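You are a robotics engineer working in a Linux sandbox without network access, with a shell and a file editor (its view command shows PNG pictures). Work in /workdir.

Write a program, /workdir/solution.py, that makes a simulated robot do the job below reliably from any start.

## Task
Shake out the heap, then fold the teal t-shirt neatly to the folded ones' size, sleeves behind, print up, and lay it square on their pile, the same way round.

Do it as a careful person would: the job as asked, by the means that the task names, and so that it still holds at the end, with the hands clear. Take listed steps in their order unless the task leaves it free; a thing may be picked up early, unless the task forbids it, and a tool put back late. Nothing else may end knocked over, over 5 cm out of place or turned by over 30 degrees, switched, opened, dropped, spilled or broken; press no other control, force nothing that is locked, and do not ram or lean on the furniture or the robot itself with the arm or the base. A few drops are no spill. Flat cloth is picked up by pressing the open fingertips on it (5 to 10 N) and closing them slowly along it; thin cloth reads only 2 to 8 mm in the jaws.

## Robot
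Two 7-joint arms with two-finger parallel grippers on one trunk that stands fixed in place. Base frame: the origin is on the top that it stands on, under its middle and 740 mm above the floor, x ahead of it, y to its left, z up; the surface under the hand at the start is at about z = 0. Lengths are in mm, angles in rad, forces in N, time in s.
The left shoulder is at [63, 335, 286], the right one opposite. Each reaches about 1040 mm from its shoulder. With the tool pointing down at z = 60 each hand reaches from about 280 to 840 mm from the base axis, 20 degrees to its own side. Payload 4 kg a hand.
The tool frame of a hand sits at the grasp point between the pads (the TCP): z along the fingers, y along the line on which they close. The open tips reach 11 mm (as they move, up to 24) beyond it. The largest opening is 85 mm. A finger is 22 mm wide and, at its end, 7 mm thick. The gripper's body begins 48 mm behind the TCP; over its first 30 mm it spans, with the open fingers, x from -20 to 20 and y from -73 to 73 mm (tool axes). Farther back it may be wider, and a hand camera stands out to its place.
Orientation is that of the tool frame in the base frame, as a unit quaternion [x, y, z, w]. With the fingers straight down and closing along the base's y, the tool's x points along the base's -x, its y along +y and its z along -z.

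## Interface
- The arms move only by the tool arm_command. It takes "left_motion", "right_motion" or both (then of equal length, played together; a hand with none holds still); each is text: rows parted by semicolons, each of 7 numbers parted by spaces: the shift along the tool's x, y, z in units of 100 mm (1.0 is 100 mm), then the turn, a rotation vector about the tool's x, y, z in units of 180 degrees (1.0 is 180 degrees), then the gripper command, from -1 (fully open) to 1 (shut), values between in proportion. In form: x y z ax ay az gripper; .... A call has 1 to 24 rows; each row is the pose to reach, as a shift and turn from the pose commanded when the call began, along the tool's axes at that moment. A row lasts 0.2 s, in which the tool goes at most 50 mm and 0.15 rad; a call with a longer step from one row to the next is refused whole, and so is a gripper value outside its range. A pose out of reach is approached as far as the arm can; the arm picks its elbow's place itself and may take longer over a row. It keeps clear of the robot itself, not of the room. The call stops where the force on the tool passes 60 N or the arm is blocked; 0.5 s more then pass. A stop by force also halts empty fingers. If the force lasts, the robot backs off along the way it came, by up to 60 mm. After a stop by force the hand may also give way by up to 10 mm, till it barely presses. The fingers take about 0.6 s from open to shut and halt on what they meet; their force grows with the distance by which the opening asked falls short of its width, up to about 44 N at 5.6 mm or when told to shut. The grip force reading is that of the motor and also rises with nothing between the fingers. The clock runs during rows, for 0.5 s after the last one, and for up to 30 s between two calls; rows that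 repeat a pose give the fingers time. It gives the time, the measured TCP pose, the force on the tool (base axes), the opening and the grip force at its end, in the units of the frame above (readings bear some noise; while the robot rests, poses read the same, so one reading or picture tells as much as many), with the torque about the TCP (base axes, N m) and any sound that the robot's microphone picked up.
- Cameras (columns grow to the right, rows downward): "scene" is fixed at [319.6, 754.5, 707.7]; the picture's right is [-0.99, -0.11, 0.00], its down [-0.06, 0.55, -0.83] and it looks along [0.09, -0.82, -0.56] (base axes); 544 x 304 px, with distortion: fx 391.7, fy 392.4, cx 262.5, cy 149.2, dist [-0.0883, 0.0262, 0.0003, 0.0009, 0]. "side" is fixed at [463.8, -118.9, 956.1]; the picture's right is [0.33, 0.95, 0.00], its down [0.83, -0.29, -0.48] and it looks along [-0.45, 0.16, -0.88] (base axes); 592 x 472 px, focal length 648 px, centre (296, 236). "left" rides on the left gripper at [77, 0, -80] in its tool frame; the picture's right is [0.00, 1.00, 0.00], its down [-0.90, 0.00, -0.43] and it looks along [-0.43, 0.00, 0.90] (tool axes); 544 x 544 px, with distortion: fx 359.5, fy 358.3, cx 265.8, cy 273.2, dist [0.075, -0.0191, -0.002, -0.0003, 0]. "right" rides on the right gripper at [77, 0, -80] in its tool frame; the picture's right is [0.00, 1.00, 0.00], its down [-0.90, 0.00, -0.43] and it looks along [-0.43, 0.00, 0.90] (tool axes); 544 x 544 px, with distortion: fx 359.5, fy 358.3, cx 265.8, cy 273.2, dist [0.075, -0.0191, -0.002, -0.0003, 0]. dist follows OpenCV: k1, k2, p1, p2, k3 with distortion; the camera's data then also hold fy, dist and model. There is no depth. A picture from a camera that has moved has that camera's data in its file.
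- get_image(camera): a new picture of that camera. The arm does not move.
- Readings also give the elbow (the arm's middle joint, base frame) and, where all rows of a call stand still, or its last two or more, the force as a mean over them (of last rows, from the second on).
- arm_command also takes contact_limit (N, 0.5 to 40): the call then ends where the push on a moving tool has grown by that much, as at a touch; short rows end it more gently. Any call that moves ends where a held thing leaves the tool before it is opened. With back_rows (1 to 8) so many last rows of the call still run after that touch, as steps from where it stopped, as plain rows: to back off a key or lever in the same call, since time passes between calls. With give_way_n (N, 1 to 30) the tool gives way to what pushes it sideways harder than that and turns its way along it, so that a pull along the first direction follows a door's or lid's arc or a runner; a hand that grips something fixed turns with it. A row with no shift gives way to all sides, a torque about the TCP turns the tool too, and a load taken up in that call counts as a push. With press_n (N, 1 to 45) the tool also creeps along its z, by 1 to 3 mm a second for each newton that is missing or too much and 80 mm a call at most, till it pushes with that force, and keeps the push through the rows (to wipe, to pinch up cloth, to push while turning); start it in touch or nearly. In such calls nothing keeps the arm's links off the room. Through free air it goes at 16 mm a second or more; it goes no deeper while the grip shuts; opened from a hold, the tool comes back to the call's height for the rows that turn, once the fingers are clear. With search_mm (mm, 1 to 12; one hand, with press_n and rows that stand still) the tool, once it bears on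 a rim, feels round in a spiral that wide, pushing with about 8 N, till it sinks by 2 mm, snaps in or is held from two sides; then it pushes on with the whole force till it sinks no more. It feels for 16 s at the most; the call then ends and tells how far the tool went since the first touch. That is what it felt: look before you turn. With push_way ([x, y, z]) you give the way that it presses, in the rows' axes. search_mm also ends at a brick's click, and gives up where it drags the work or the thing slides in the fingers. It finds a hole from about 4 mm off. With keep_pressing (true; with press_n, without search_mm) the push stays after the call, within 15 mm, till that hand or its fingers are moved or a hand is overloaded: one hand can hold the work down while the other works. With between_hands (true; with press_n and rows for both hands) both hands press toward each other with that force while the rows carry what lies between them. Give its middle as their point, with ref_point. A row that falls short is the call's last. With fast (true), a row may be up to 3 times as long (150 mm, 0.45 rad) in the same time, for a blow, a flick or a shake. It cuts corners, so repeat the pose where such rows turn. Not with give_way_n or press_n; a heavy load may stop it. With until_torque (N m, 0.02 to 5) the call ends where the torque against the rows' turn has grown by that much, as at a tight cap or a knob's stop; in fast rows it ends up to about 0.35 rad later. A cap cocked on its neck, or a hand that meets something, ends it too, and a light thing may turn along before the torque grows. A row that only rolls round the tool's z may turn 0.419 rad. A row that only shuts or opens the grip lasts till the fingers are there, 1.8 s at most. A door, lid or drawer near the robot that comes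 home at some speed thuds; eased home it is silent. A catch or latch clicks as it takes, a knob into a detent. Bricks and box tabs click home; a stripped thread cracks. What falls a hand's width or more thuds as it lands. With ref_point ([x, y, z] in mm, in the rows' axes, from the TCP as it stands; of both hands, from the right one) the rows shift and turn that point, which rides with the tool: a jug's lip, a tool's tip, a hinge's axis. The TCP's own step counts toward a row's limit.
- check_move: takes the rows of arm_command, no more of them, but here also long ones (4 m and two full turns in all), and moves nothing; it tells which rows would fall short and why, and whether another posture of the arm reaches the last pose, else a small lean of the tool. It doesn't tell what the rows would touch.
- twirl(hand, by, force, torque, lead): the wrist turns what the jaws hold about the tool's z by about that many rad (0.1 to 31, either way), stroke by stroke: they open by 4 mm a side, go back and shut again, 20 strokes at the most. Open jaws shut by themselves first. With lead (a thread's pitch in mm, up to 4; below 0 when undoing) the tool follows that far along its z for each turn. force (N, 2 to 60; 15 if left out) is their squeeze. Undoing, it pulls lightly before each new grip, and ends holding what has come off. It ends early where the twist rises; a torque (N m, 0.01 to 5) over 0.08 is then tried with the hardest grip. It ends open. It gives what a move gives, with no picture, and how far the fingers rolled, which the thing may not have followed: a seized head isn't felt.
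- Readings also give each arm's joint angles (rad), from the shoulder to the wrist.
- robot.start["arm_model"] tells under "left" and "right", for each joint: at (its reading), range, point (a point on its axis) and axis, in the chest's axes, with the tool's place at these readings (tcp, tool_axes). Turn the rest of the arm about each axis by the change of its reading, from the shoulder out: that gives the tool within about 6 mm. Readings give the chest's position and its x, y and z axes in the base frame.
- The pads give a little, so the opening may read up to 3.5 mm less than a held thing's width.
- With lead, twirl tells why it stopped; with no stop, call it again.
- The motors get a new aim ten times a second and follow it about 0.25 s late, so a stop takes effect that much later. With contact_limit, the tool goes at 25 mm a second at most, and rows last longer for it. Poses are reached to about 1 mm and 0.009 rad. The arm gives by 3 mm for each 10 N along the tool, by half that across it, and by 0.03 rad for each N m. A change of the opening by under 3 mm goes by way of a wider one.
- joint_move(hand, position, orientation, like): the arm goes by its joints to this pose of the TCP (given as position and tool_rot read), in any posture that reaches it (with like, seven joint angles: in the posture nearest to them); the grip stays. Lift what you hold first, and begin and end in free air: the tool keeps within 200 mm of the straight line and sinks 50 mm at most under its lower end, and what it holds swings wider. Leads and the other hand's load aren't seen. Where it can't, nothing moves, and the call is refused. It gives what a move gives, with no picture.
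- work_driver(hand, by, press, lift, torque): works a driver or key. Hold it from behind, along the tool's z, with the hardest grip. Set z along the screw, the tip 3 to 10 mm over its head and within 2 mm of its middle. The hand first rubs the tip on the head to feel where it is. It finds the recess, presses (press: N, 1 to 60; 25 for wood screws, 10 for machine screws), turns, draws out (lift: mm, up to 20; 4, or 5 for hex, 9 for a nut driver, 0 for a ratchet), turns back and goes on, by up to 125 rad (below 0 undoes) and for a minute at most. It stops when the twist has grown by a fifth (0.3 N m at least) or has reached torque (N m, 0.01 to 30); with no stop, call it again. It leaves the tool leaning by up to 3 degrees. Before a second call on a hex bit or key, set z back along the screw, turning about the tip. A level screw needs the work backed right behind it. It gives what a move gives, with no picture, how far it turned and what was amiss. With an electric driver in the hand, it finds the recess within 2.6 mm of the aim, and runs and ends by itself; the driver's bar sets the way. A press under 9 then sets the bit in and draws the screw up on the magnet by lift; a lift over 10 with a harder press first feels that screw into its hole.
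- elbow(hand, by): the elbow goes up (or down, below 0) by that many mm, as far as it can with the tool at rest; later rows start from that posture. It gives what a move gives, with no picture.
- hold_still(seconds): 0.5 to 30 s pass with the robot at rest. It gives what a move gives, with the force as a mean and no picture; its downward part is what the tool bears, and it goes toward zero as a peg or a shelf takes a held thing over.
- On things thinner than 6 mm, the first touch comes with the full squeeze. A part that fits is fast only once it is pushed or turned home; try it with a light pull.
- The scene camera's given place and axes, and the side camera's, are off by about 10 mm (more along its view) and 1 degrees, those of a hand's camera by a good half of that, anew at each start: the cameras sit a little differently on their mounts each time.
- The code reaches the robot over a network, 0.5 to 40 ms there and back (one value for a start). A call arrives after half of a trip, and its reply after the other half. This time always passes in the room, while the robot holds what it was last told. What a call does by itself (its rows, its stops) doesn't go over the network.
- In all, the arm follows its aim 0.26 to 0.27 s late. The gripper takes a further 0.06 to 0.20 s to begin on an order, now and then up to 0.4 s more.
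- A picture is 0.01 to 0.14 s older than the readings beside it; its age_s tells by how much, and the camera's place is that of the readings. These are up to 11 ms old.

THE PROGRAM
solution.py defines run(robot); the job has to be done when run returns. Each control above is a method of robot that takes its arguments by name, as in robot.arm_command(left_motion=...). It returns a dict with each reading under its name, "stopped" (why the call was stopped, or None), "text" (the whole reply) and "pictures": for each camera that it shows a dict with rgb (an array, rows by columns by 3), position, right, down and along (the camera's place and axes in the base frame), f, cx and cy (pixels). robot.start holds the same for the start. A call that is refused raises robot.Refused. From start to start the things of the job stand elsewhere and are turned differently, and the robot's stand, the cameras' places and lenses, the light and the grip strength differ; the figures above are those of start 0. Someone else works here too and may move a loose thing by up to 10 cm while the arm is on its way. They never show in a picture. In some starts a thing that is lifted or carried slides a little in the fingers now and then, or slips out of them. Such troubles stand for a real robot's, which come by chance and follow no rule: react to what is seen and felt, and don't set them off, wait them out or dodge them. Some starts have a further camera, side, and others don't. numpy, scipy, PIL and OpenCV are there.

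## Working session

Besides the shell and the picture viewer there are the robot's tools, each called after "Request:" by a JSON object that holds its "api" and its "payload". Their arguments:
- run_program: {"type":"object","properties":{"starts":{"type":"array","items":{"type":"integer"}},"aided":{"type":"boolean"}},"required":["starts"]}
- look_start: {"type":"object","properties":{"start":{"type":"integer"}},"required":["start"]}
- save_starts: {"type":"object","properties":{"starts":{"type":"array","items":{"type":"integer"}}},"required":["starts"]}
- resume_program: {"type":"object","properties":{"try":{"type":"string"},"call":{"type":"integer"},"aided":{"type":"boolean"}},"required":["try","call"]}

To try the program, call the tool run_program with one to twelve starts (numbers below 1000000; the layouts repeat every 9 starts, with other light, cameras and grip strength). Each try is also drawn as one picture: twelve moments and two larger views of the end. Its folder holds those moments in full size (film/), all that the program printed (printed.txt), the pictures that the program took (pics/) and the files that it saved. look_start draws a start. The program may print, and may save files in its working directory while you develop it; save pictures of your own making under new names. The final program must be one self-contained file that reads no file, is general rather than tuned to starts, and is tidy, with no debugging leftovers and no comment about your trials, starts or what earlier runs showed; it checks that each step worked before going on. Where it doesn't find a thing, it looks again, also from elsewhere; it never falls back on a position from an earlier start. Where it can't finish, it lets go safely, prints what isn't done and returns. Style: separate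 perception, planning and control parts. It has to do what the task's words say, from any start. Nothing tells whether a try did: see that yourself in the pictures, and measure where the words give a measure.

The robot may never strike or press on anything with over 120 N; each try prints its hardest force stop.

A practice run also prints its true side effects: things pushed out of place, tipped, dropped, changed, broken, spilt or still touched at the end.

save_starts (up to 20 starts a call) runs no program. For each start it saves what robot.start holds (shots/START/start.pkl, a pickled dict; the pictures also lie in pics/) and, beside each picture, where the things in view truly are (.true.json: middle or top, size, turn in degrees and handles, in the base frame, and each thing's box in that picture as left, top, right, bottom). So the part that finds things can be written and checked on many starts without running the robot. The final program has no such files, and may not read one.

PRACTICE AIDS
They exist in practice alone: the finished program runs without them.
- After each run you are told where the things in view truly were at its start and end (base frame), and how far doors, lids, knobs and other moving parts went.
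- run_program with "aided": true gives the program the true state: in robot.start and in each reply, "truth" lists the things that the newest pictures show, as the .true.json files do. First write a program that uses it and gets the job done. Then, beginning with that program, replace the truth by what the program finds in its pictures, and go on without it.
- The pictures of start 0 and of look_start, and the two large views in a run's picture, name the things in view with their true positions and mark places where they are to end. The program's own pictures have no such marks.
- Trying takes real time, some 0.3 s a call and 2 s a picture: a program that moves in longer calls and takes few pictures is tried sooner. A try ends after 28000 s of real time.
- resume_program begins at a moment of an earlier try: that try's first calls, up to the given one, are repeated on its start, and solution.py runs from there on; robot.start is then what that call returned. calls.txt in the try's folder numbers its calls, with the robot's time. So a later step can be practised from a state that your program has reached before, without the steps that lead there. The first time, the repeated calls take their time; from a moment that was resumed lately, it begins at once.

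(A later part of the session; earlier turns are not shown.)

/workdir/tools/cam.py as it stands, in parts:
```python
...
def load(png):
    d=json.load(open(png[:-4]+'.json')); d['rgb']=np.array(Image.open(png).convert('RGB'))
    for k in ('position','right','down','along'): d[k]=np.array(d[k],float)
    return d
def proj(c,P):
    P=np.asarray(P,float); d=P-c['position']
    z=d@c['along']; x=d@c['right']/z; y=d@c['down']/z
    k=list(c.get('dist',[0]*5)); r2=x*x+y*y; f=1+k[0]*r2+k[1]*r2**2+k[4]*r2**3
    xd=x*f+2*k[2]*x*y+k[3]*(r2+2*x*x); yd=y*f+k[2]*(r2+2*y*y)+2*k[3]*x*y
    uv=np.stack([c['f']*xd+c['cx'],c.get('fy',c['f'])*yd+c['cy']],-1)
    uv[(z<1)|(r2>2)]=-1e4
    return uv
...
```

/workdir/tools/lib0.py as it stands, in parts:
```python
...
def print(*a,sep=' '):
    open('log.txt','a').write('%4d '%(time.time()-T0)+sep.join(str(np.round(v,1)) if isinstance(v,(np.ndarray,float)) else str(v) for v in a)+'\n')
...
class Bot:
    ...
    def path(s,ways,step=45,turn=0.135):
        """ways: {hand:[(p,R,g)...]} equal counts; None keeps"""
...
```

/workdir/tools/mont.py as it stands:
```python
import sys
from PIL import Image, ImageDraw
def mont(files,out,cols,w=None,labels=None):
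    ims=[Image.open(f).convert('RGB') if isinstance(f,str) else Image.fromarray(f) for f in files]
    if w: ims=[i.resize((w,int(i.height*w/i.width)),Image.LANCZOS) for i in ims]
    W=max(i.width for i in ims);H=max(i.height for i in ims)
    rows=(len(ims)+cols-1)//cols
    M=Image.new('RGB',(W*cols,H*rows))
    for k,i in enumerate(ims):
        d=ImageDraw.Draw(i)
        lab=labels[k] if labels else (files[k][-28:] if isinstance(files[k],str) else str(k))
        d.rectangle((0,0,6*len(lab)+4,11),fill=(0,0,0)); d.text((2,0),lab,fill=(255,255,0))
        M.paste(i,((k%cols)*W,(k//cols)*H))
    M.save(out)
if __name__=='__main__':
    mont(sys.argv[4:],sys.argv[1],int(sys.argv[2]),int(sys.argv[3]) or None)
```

View /workdir/view/a.png

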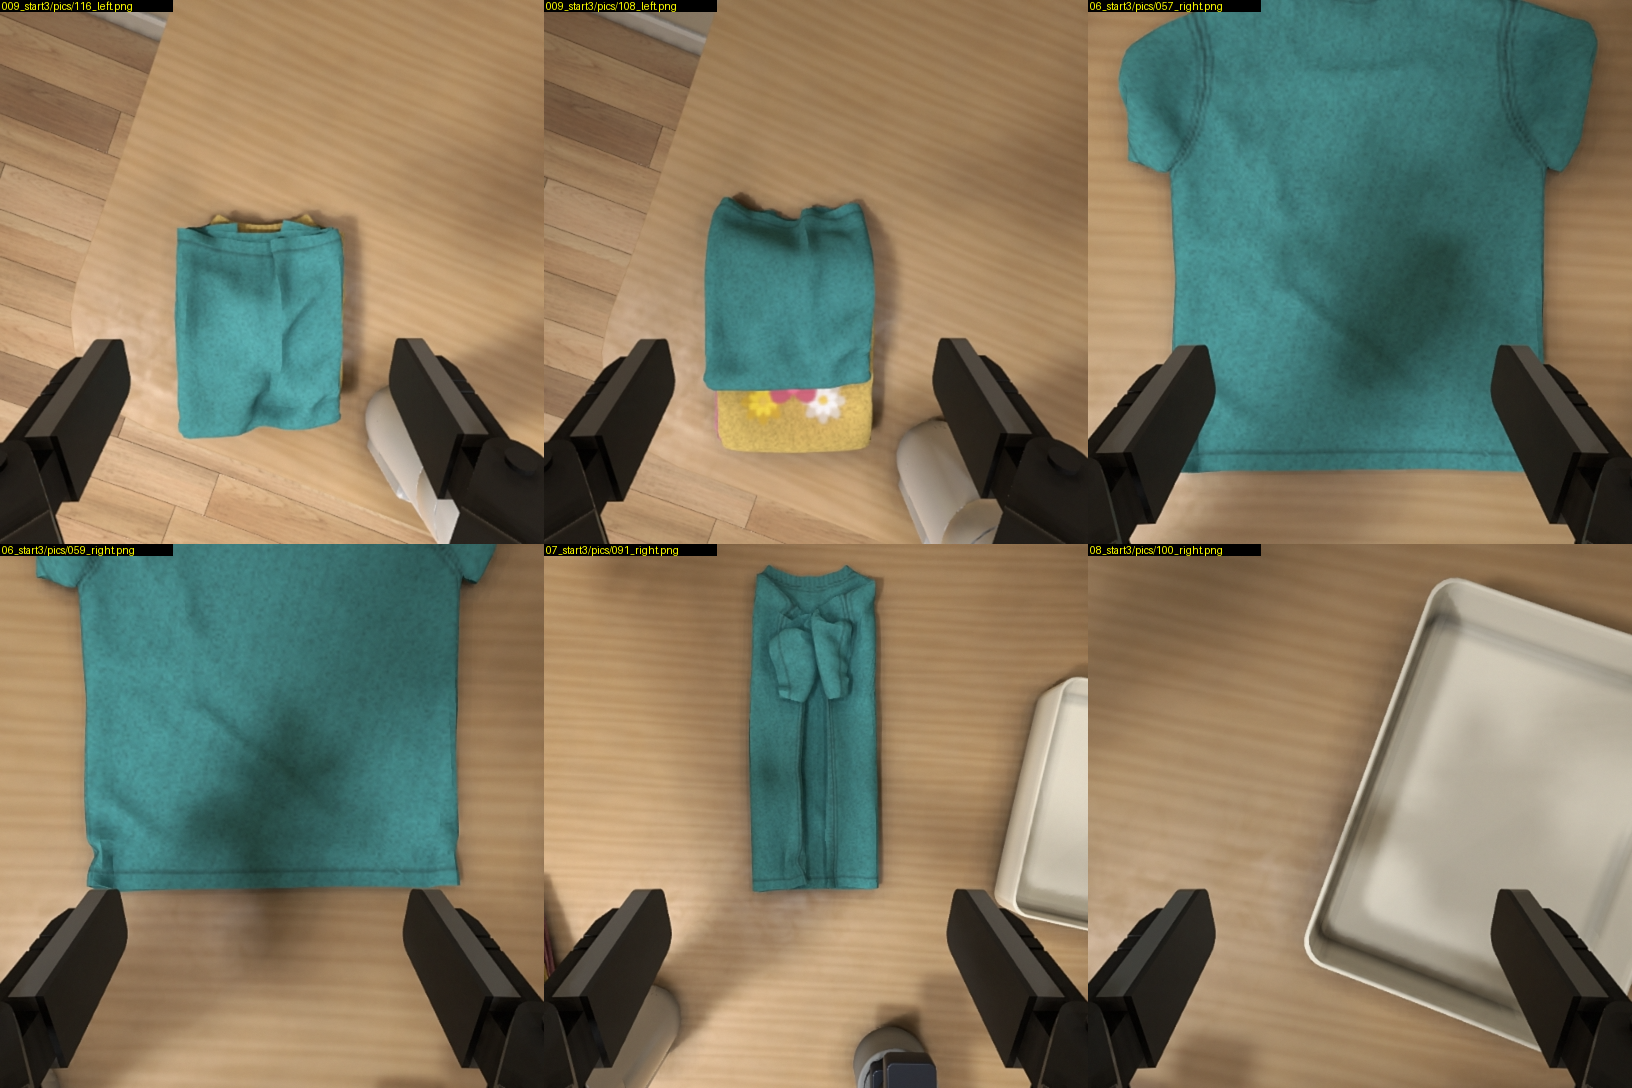

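```bash
cd /workdir && python3 tools/mont.py view/a.png 5 400 runs/005_start0/pics/013_right.png runs/005_start0/pics/016_right.png runs/005_start0/pics/026_scene.png runs/005_start0/pics/027_left.png runs/005_start0/pics/035_right.png runs/005_start2/pics/013_right.png runs/005_start2/pics/016_right.png runs/005_start2/pics/023_scene.png runs/005_start2/pics/024_left.png runs/005_start2/pics/031_right.png runs/005_start3/pics/013_right.png runs/005_start3/pics/016_right.png runs/005_start3/pics/027_scene.png runs/005_start3/pics/028_left.png runs/005_start3/pics/036_right.png runs/005_start5/pics/013_right.png runs/005_start5/pics/016_right.png runs/005_start5/pics/026_scene.png runs/005_start5/pics/027_left.png runs/005_start5/pics/034_right.png; sed -n '/^def run/,$p' runs/005_start3/solution.py;  sed -n '/^def run/,$p' runs/006_start3/solution.py; sed -n '/^def run/,$p' runs/007_start3/solution.py; sed -n '/^def run/,$p' runs/008_start3/solution.py
```

```text
def run(robot):
    b=Bot(robot); t=b.truth(); var=int(robot.start['left_position'][0]*10)%2
    own=np.array(t['own_corners']); k=2 if own[2,0]>own[3,0] else 3
    c=np.array(max(t['corners'],key=lambda p:p[0])); m=np.array(t['centre']); u=(m-c)[:2]; u/=np.linalg.norm(u); g=c[:2]+u*18
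    b.jm('left',(g[0],g[1],220),ori(yawfor(u,-220))); b.jm('right',(400,-180,280),ori(-150),.2); b.brief('jm','right')
    b.go(left=((g[0],g[1],32),None,gcmd(40)))
    b.pinch(['left'])
    b.go(left=[((g[0]+20,g[1],150),None),((400,130,400),ori(-210,-20)),((430,130,560),ori(-220,-50))])
    b.shake(['left'],(0,0,100),2); b.truth('hang')
    b.go(left=[((400,-30,440),ori(-230,-40)),((400,400,60),ori(-180,-10))]); 
    b.jm('right',(220,130,480),ori(-180,-25)); b.brief('look','right')
    b.pic('right'); t=b.truth('line')
    c=np.array(t['own_corners'][5-k]); g=c[:2]+[0,15]
    b.go(right=[((g[0],g[1],200),ori(-180),gcmd(40))],left=((400,400,60),ori(-180))); b.pic('right')
    b.go(right=((g[0],g[1],36),None)); b.pinch(['right'])
    d=np.linalg.norm(b.pos('left')[:2]-g)
    x0,x1=(170,580) if var else (610,220)
    l0,l1=(0,-25) if var else (-45,0)
    b.go(right=((400,130-d/2,200),None),left=((400,130+d/2,200),None))
    b.go(right=((400,130-d/2,470),ori(-180,-25)),left=((400,130+d/2,470),ori(-180,-25))); b.truth('two')
    for i in range(4):
        d+=12; b.go(right=((400,130-d/2,470),),left=((400,130+d/2,470),)); print(d,b.last['left_wrist_force'],b.last['right_wrist_force'])
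        if b.last['right_wrist_force'][1]>2.5: break
    b.pic('scene'); b.pic('left'); b.truth('taut')
    b.shake(HANDS,(0,0,80),2); b.truth('shaken')
    b.go(right=((x0,130-d/2,400),ori(-180,l0)),left=((x0,130+d/2,400),ori(-180,l0))); b.brief('x0','right'); b.truth('x0')
    b.go(right=((x1,130-d/2,35),ori(-180,l1)),left=((x1,130+d/2,35),ori(-180,l1))); b.truth('laid')
    b.go(right=[(None,None,gcmd(40))],left=[(None,None,gcmd(40))])
    b.go(right=[((x1,130-d/2,150),None),((220,130,480),ori(-180,-25),-1)],left=[((x1,130+d/2,150),None),((400,520,250),ori(-180,0))])
    b.pic('right'); b.truth('end')
def run(robot):
    b=Bot(robot); b.pic('right'); t=b.truth() or None
    own=np.array([[319.0, -90.0], [318.0, 231.0]])
    gr=own[0]+[14,12]; gl=own[1]+[14,-12]
    b.go(right=[((*gr,150),ori(-180),gcmd(30))],left=[((*gl,150),ori(-180),gcmd(30))]); b.pic('left')
    b.go(right=((*gr,31),),left=((*gl,31),)); b.pinch(HANDS,w0=30); b.pic('left'); b.pic('right')
    d=gl[1]-gr[1]; c=110
    b.go(right=[((400,c-d/2,200),),((450,c-d/2,480),ori(-180,-30))],left=[((400,c+d/2,200),),((450,c+d/2,480),ori(-180,-30))]); b.truth('up'); b.show()
    b.shake(HANDS,(0,0,60),2); b.truth('shaken'); b.pic('scene')
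    b.go(right=((650,c-d/2,420),ori(-180,-45)),left=((650,c+d/2,420),ori(-180,-45))); b.truth('x0'); b.show()
    b.go(right=[((470,c-d/2,170),ori(-180,-10)),((330,c-d/2,45),ori(-180,10)),((270,c-d/2,32),ori(-180,20))],left=[((470,c+d/2,170),ori(-180,-10)),((330,c+d/2,45),ori(-180,10)),((270,c+d/2,32),ori(-180,20))],step=35); b.truth('laid'); b.show()
    b.go(right=[((270,c-d/2,34),None,gcmd(35))],left=[((270,c+d/2,34),None,gcmd(35))]); b.brief('open','left')
    b.go(right=[((270,c-d/2,150),None),((270,110,440),ori(-180,-25),-1)],left=[((300,c+d/2,150),ori(-180)),((400,560,250),ori(-180,0))]); b.show()
    b.pic('right'); b.truth('end')
    b.go(right=((380,110,220),ori(-180,-25))); b.pic('right')
    b.go(right=((270,110,220),ori(-180,-25))); b.pic('right')
def run(robot):
    b=Bot(robot); x0,yc=243,107; A=92
    P=lambda u,v: np.array([x0+v,yc+u],float)
    def look(tag):
        b.go(right=((300,110,400),ori(-180,-25),-1),left=((450,480,250),ori(-180,0)),step=100,turn=.3,kw=dict(fast=True)); b.pic('right'); b.truth(tag)
    for s in (1,-1):
        N,F=P(s*150,22),P(s*176,365); N2,F2=P(s*(2*A-150-8),22),P(s*(2*A-176-8),365)
        b.go(right=[((*N,120),ori(-180),gcmd(30)),((*N,31),)],left=[((*F,120),ori(-180),gcmd(30)),((*F,31),)]); b.err('at',right=[*N,31],left=[*F,31]); b.show()
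        pinch2(b,HANDS)
        b.go(right=[(p,) for p in arc(N,N2,45,33)],left=[(p,) for p in arc(F,F2,65,33)]); b.brief('over','left'); b.brief('over','right'); b.pic('right')
        b.go(right=[((*N2,35),None,gcmd(30)),((*N2,36),),((*N2,37),),((*N2,100),)],left=[((*F2,35),None,gcmd(30)),((*F2,36),),((*F2,37),),((*F2,100),)]); b.brief('rel','left')
        look('side')
    L,Rr=P(70,12),P(-70,12); L2,R2=P(70,420),P(-70,420)
    b.go(right=[((*(Rr-[0,60]),150),ori(-270,-10),gcmd(30)),((*Rr,31),)],left=[((*(L+[0,20]),150),ori(-90,-10),gcmd(30)),((*L,31),)]); b.err('at',right=[*Rr,31],left=[*L,31]); b.show()
    pinch2(b,HANDS); b.pic('right')
    b.go(right=[(p,ori(-270,10)) for p in arc(Rr,R2,150,42,12)],left=[(p,ori(-90,10*min(1,i/4-.7))) for i,p in enumerate(arc(L,L2,150,42,12))]); b.show('over'); b.pic('scene')
    b.go(right=[((*R2,43),None,gcmd(30)),((*R2,44),),((*R2,45),),((*R2,120),)],left=[((*L2,43),None,gcmd(30)),((*L2,44),),((*L2,45),),((*L2,120),)])
    b.go(right=((500,-20,200),ori(-230)),left=((500,300,200),ori(-140)))
    look('half')
def run(robot):
    b=Bot(robot); x0,yc=243,107; A=92
    P=lambda u,v: np.array([x0+v,yc+u],float)
    def look(tag):
        b.go(right=((330,110,330),ori(-180,-25),-1),left=((450,480,250),ori(-180,0)),step=100,turn=.3,kw=dict(fast=True)); b.pic('right'); b.truth(tag)
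    L,Rr=P(68,12),P(-68,12); L2,R2=P(68,412),P(-68,412)
    b.go(right=[((*(Rr-[0,60]),150),ori(-270,12),gcmd(30)),((*Rr,34),)],left=[((*(L+[0,20]),150),ori(-90,-10),gcmd(30)),((*L,34),)]); b.err('at',right=[*Rr,34],left=[*L,34]); b.show()
    pinch2(b,HANDS); b.pic('right')
    b.go(right=[(p,) for p in arc(Rr,R2,150,48,12)],left=[(p,) for i,p in enumerate(arc(L,L2,150,48,12))]); b.show('over'); b.pic('scene')
    b.go(right=[((*R2,49),None,gcmd(30)),((*R2,50),),((*R2,51),),((*R2,120),)],left=[((*L2,49),None,gcmd(30)),((*L2,50),),((*L2,51),),((*L2,120),)])
    b.go(right=((500,-20,200),ori(-230)),left=((500,300,200),ori(-140)))
    look('half')
    t=b.shirt(); xs=sorted(c[0] for c in t['corners']); print(t['corners'])
    G=np.array([np.mean(xs[:2])+8,t['centre'][1]])
    b.go(right=((300,-150,250),ori(-180,0)),left=((*G,150),ori(-270,15),gcmd(40)))
    b.go(left=((*G,42),)); pinch2(b,['left'],40,7,4); b.pic('left')
    b.go(left=[((G[0]+60,G[1],150),),((G[0]+100,G[1],270),),((G[0]+40,G[1]+60,340),)],right=[((300,-150,250),),((300,-170,230),ori(-180,-20)),((280,-160,200),ori(-130,-55))]); b.brief('up','left'); b.truth('up'); b.pic('right'); b.pic('scene')
    a=np.radians(20); n=np.array([np.cos(a),np.sin(a),0]); C=np.array([128,533,42.])
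    Z=np.array([0,0,1.]); Rf=ori(-70,15)
    b.go(left=[((420,420,350),ori(-170,15)),(C+n*150+Z*290,Rf)]); b.pic('scene'); b.truth('over')
    b.go(left=[(C+n*150+Z*245,),(C-n*75+Z*60,),(C-n*104+Z*40,)],step=25); b.show('laid'); b.truth('laid'); b.pic('left')
    p=b.pos('left'); b.go(left=[(p+Z,None,gcmd(40)),(p+2*Z,),(p+3*Z,),(p+80*Z,),((260,540,300),ori(-100,10))])
    b.go(left=((140,540,330),ori(-160,-25),-1)); b.show(); b.pic('left'); print(b.last['truth'])
```

View /workdir/view/a.png

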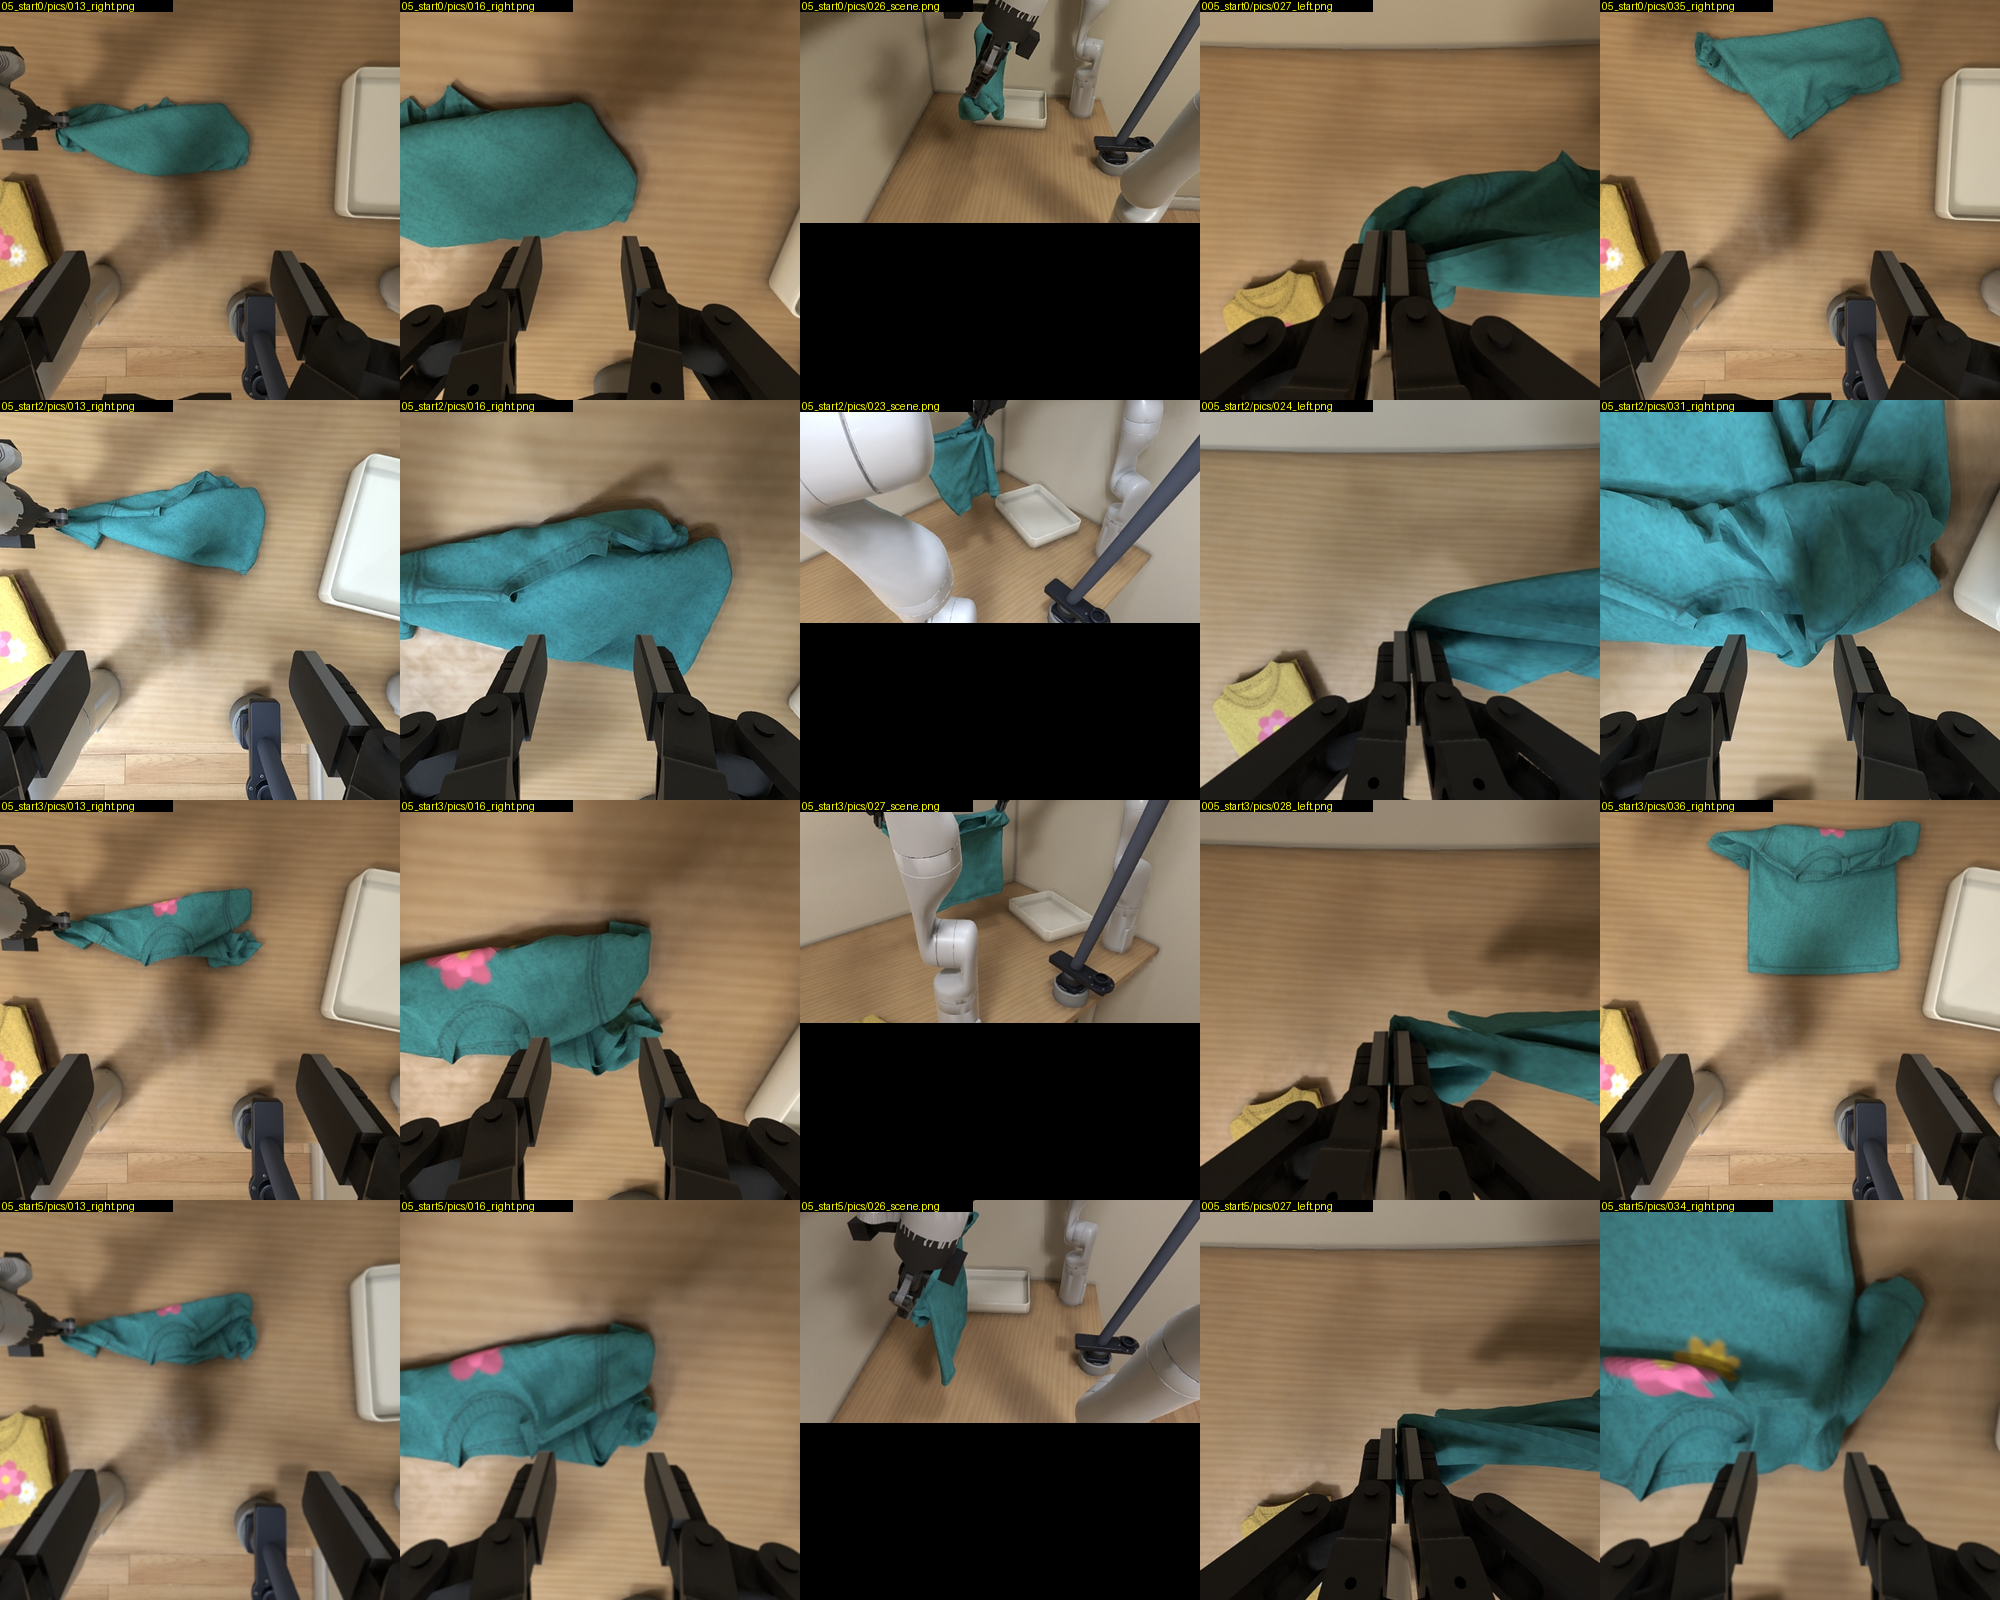

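```bash
cd /workdir && cat > /tmp/w.py <<'E'
import sys; sys.path.insert(0,'tools')
from cam import *; from mont import mont
import json,glob
ims=[]
for s in range(9):
    c=load(f'shots/{s}/pics/000_scene.png'); im=c['rgb'].copy()
    for P in ([[730,y,0] for y in range(-435,700,15)],[[x,-435,0] for x in range(-50,730,15)]):
        for u,v in proj(c,P): cv2.circle(im,(int(u),int(v)),1,(255,0,0),-1)
    ims.append(im)
    th={}
    for f in glob.glob(f'shots/{s}/pics/*.true.json'):
        for t in json.load(open(f))['things']: th[t['name']]=t
    print(s,{k:(v['centre'],v.get('yaw'),v.get('size')) for k,v in th.items()})
mont(ims,'view/a.png',3,640)
print(cv2.__version__)
E
python3 /tmp/w.py; cat runs/009_start3/calls.txt | tail -30 | cut -c1-150
```

```text
0 {'teal t-shirt': ([204.0, 22.0, 32.0], None, None), 'shirt basket': ([361.0, -305.0, 25.0], 178.0, [300.0, 230.0, 50.0])}
1 {'teal t-shirt': ([204.0, 22.0, 32.0], None, None), 'shirt basket': ([394.0, -295.0, 25.0], -169.0, [300.0, 230.0, 50.0]), 'folded yellow t-shirt': ([203.0, 530.0, 31.0], -80.0, [189.0, 229.0, 21.0])}
2 {'teal t-shirt': ([204.0, 22.0, 32.0], None, None), 'shirt basket': ([372.0, -285.0, 25.0], 166.0, [300.0, 230.0, 50.0])}
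3 {'teal t-shirt': ([186.0, 28.0, 32.0], None, None), 'shirt basket': ([342.0, -280.0, 25.0], 168.0, [300.0, 230.0, 50.0])}
4 {'teal t-shirt': ([186.0, 28.0, 32.0], None, None), 'shirt basket': ([344.0, -294.0, 25.0], 173.0, [300.0, 230.0, 50.0])}
5 {'teal t-shirt': ([186.0, 28.0, 32.0], None, None), 'shirt basket': ([379.0, -313.0, 25.0], -176.0, [300.0, 230.0, 50.0])}
6 {'teal t-shirt': ([204.0, 22.0, 32.0], None, None), 'shirt basket': ([338.0, -311.0, 25.0], 179.0, [300.0, 230.0, 50.0])}
7 {'teal t-shirt': ([186.0, 28.0, 32.0], None, None), 'shirt basket': ([374.0, -313.0, 25.0], -177.0, [300.0, 230.0, 50.0]), 'folded yellow t-shirt': ([159.0, 522.0, 31.0], -83.0, [189.0, 229.0, 21.0])}
8 {'teal t-shirt': ([204.0, 22.0, 32.0], None, None), 'shirt basket': ([337.0, -283.0, 25.0], 173.0, [300.0, 230.0, 50.0])}
4.12.0
59 130.9 s arm_command
60 130.9 s get_image
61 135.3 s arm_command
62 143.6 s arm_command
63 143.6 s get_image
64 148.8 s arm_command
65 148.8 s get_image
66 150.3 s arm_command
67 153.1 s arm_command
68 154.5 s arm_command
69 154.6 s get_image
70 159.1 s arm_command
71 163.8 s arm_command
72 163.9 s get_image
73 166.6 s arm_command
74 166.7 s get_image
75 171.2 s arm_command
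76 171.2 s get_image
77 175.5 s arm_command
78 175.6 s get_image
79 175.6 s get_image
80 179.8 s arm_command
81 182.3 s arm_command
82 182.4 s get_image
83 186.7 s arm_command
84 199.6 s arm_command
85 201.8 s arm_command
86 204.5 s arm_command
87 206.9 s arm_command
88 206.9 s get_image
```

View /workdir/view/a.png

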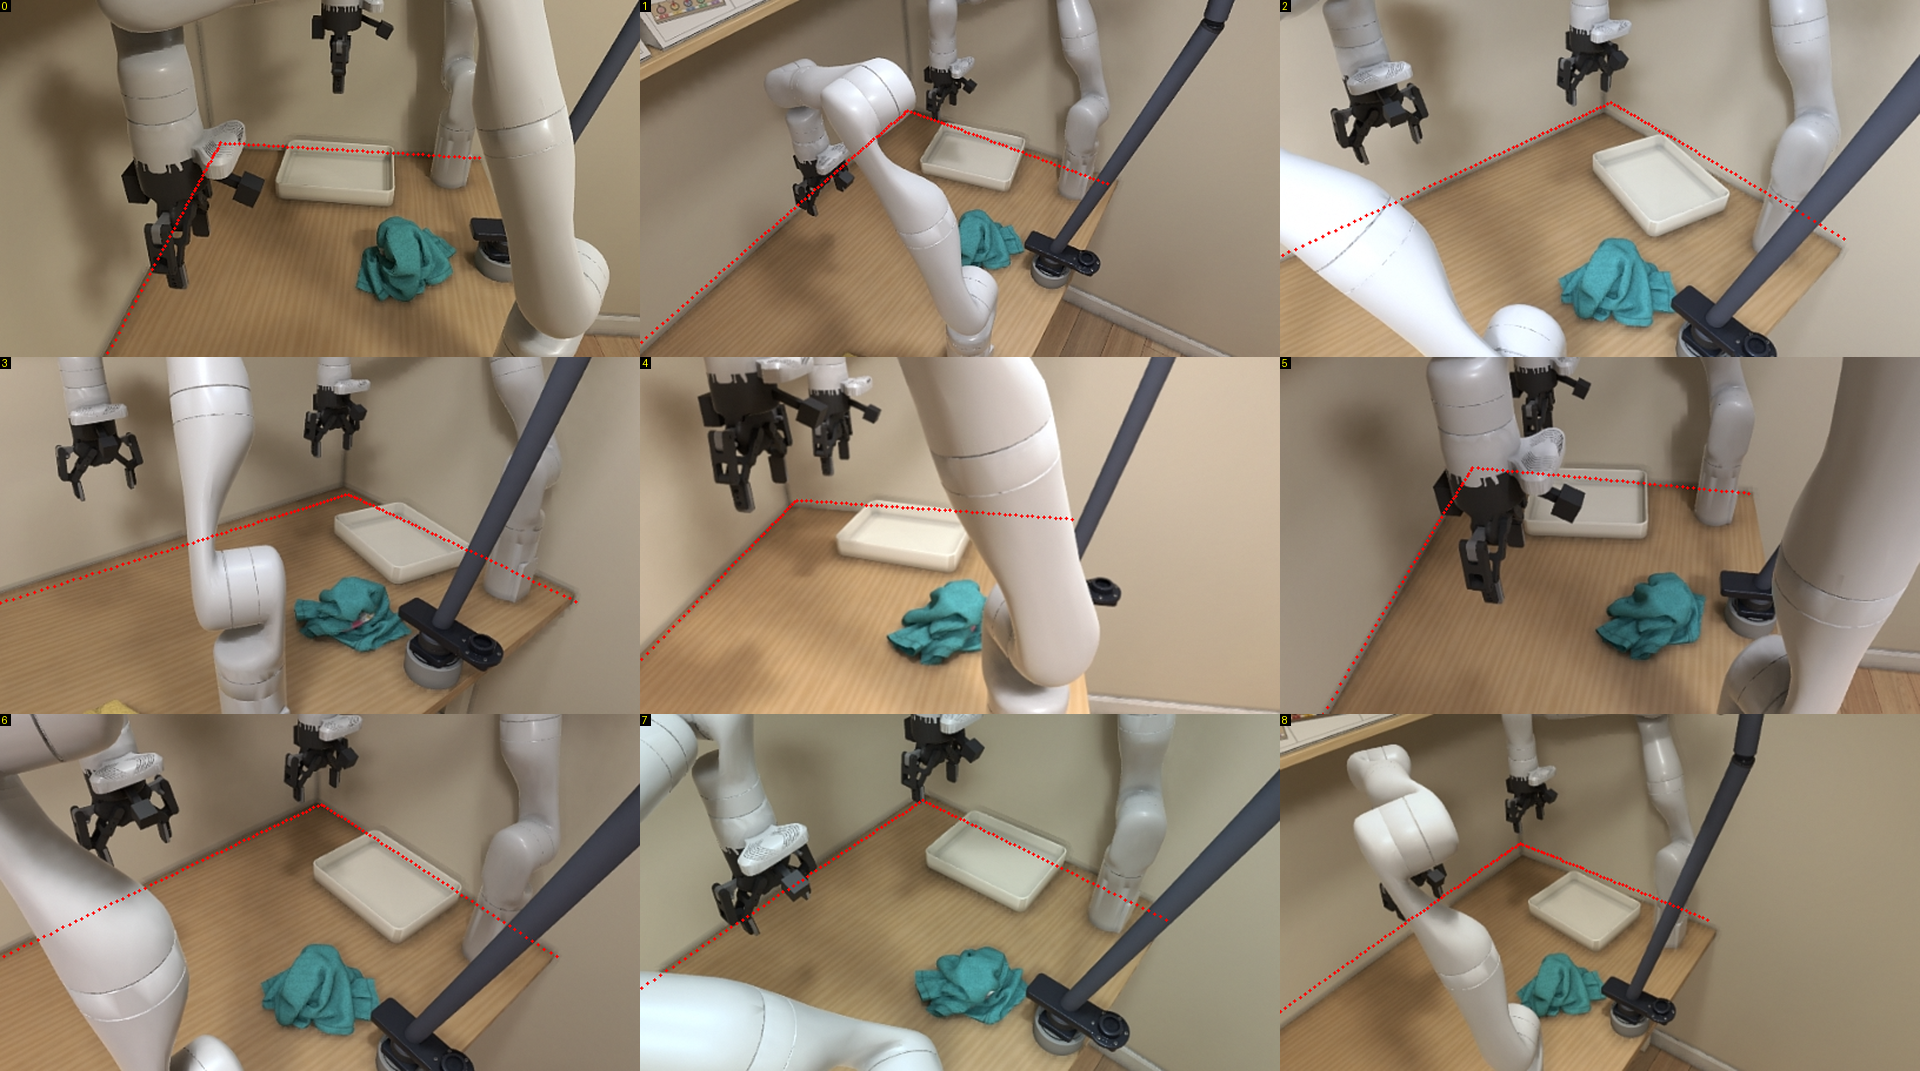

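```bash
cd /workdir
python3 - <<'E'
import pickle,numpy as np
for s in range(9):
    d=pickle.load(open(f'/workdir/shots/{s}/start.pkl','rb'))
    print(s,d['left_position'],d['left_tool_rot'],d['left_joint angles'],d['right_position'],d['right_joint angles'],d['chest position'])
print(d.keys()); print({k:(v if k!='rgb' else v.shape) for k,v in d['pictures']['left'].items()})
E
grep -h "el" runs/009_start3/log.txt | cut -c1-420 | head -20
```

```text
0 [515.5, 348.7, 316.5] [0.0, 1.0, 0.0, 0.0] [0.576, 0.461, 0.99, 1.414, -0.382, 1.47, -2.74] [356.6, -120.1, 360.7] [0.258, 0.141, -0.417, 1.545, 0.058, 1.466, 2.464] [-0.2, 0.1, 285.6]
1 [477.2, 260.4, 267.1] [0.0, 1.0, 0.0, 0.0] [-0.183, 0.351, -0.478, 1.606, 0.169, 1.225, 2.813] [425.2, -174.7, 271.8] [-0.185, 0.346, -0.789, 1.669, 0.257, 1.234, 2.482] [0.1, -0.1, 285.8]
2 [498.8, 285.7, 323.2] [0.0, 1.0, 0.0, 0.0] [-0.634, 0.665, -1.386, 1.396, 0.653, 1.595, 2.456] [445.2, -115.0, 304.3] [0.117, 0.384, -0.572, 1.457, 0.209, 1.363, 2.442] [0.1, -0.1, 285.8]
3 [510.1, 364.6, 274.8] [0.0, 1.0, 0.0, 0.0] [0.382, 0.41, 0.682, 1.525, -0.265, 1.3, -2.81] [441.0, -130.4, 270.5] [0.04, 0.393, -0.632, 1.571, 0.241, 1.257, 2.431] [-0.1, -0.1, 285.9]
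4 [410.5, 207.0, 357.8] [-0.001, 1.0, 0.0, 0.0] [-0.541, 0.332, -1.204, 1.517, 0.309, 1.506, 2.477] [443.9, -120.7, 273.2] [0.068, 0.405, -0.623, 1.543, 0.243, 1.271, 2.417] [0.2, 0.0, 285.8]
5 [378.8, 260.9, 365.9] [0.0, 1.0, 0.0, 0.0] [-0.613, 0.082, -0.887, 1.616, 0.063, 1.473, 2.862] [435.8, -146.2, 306.0] [0.002, 0.335, -0.628, 1.525, 0.199, 1.346, 2.496] [-0.1, 0.1, 285.8]
6 [403.1, 221.6, 361.7] [0.0, 1.0, 0.0, 0.0] [-0.061, 0.134, -0.424, 1.552, 0.056, 1.468, 2.777] [429.8, -163.6, 299.1] [-0.148, 0.34, -0.782, 1.58, 0.244, 1.323, 2.477] [-0.0, 0.0, 285.9]
7 [372.6, 270.1, 324.1] [-0.001, 1.0, 0.0, 0.001] [2.14, -0.646, 1.227, 1.801, 0.602, 1.585, 2.161] [367.0, -82.1, 358.5] [0.461, 0.209, -0.276, 1.464, 0.058, 1.475, 2.407] [0.1, 0.2, 285.9]
8 [399.0, 228.5, 367.2] [-0.001, 1.0, 0.0, 0.0] [-0.529, 0.195, -0.991, 1.539, 0.162, 1.494, 2.674] [427.9, -168.6, 368.3] [-0.215, 0.316, -0.881, 1.4, 0.243, 1.536, 2.491] [-0.1, 0.0, 285.7]
dict_keys(['stopped', 'text', 'clock', 'left_position', 'left_tool_rot', 'left_wrist_force', 'left_torque', 'left_gripper_width', 'left_grip_force', 'left_joint angles', 'left_elbow', 'right_position', 'right_tool_rot', 'right_wrist_force', 'right_torque', 'right_gripper_width', 'right_grip_force', 'right_joint angles', 'right_elbow', 'chest position', 'chest axes', 'pictures', 'arm_model'])
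{'position': array([321.9, 228.7, 447.4]), 'right': array([-0.0021,  1.    , -0.0021]), 'down': array([0.9026, 0.0028, 0.4304]), 'along': array([ 0.4304, -0.001 , -0.9026]), 'f': 359.5, 'cx': 265.8, 'cy': 273.2, 'fy': 358.3, 'dist': array([ 0.075 , -0.0191, -0.002 , -0.0003,  0.    ]), 'model': 'radial', 'age_s': 0.047, 'rgb': (544, 544, 3)}
 107  t 159.1 ('left', [488.2, 175.4, 43.6], 'w', 39.9, 'F', [0.2, 0.3, -0.2], 'q', [0.14, 0.698, -0.169, 1.857, -0.04, 0.557, -1.812], 'el', [328.9, 299.5, 606.9]) ('right', [483.3, 39.1, 38.7], 'w', 40.9, 'F', [-0.2, -0.3, 0.5], 'q', [0.243, 0.866, -0.431, 1.709, -0.141, 0.4, 1.192], 'el', [372.8, -258.0, 562.7])
 144 pinch t 163.8 left [489.8, 173.8, 32.5] w 6.6 gf 39.6 F [1.9, 0.5, 7.9] el [333.9, 296.6, 601.9] stop None
 144 pinch t 163.8 right [484.9, 44.1, 34.0] w 4.8 gf 38.4 F [0.5, -1.0, 7.9] el [372.7, -254.3, 559.3] stop None
 203 over t 171.2 ('left', [313.2, 669.4, 293.5], 'w', 6.6, 'F', [0.3, -0.3, -0.6], 'q', [-0.881, 0.349, 0.188, 1.485, -0.171, 1.407, -0.822], 'el', [149.0, 446.0, 683.7]) ('right', [357.1, 544.3, 291.3], 'w', 4.6, 'F', [-0.8, -0.1, 0.0], 'q', [1.164, 1.068, -0.227, 0.545, 0.154, 0.634, 0.658], 'el', [211.0, 4.1, 491.2])
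 234 laid t 175.5 ('left', [93.4, 591.9, 81.2], 'w', 6.6, 'F', [1.9, -0.5, 1.0], 'q', [-1.353, 0.41, 0.208, 2.295, -0.243, 0.588, -0.159], 'el', [91.9, 495.5, 671.2]) ('right', [137.1, 468.3, 80.0], 'w', 4.6, 'F', [0.1, -0.6, 1.2], 'q', [1.309, 1.126, -0.257, 0.848, 0.037, 0.731, 0.532], 'el', [162.7, 32.7, 465.0])
 351 pinch t 199.6 left [111.8, 524.4, 70.2] w 6.8 gf 5.9 F [2.7, 0.7, 6.4] el [99.6, 502.9, 668.1] stop None
```

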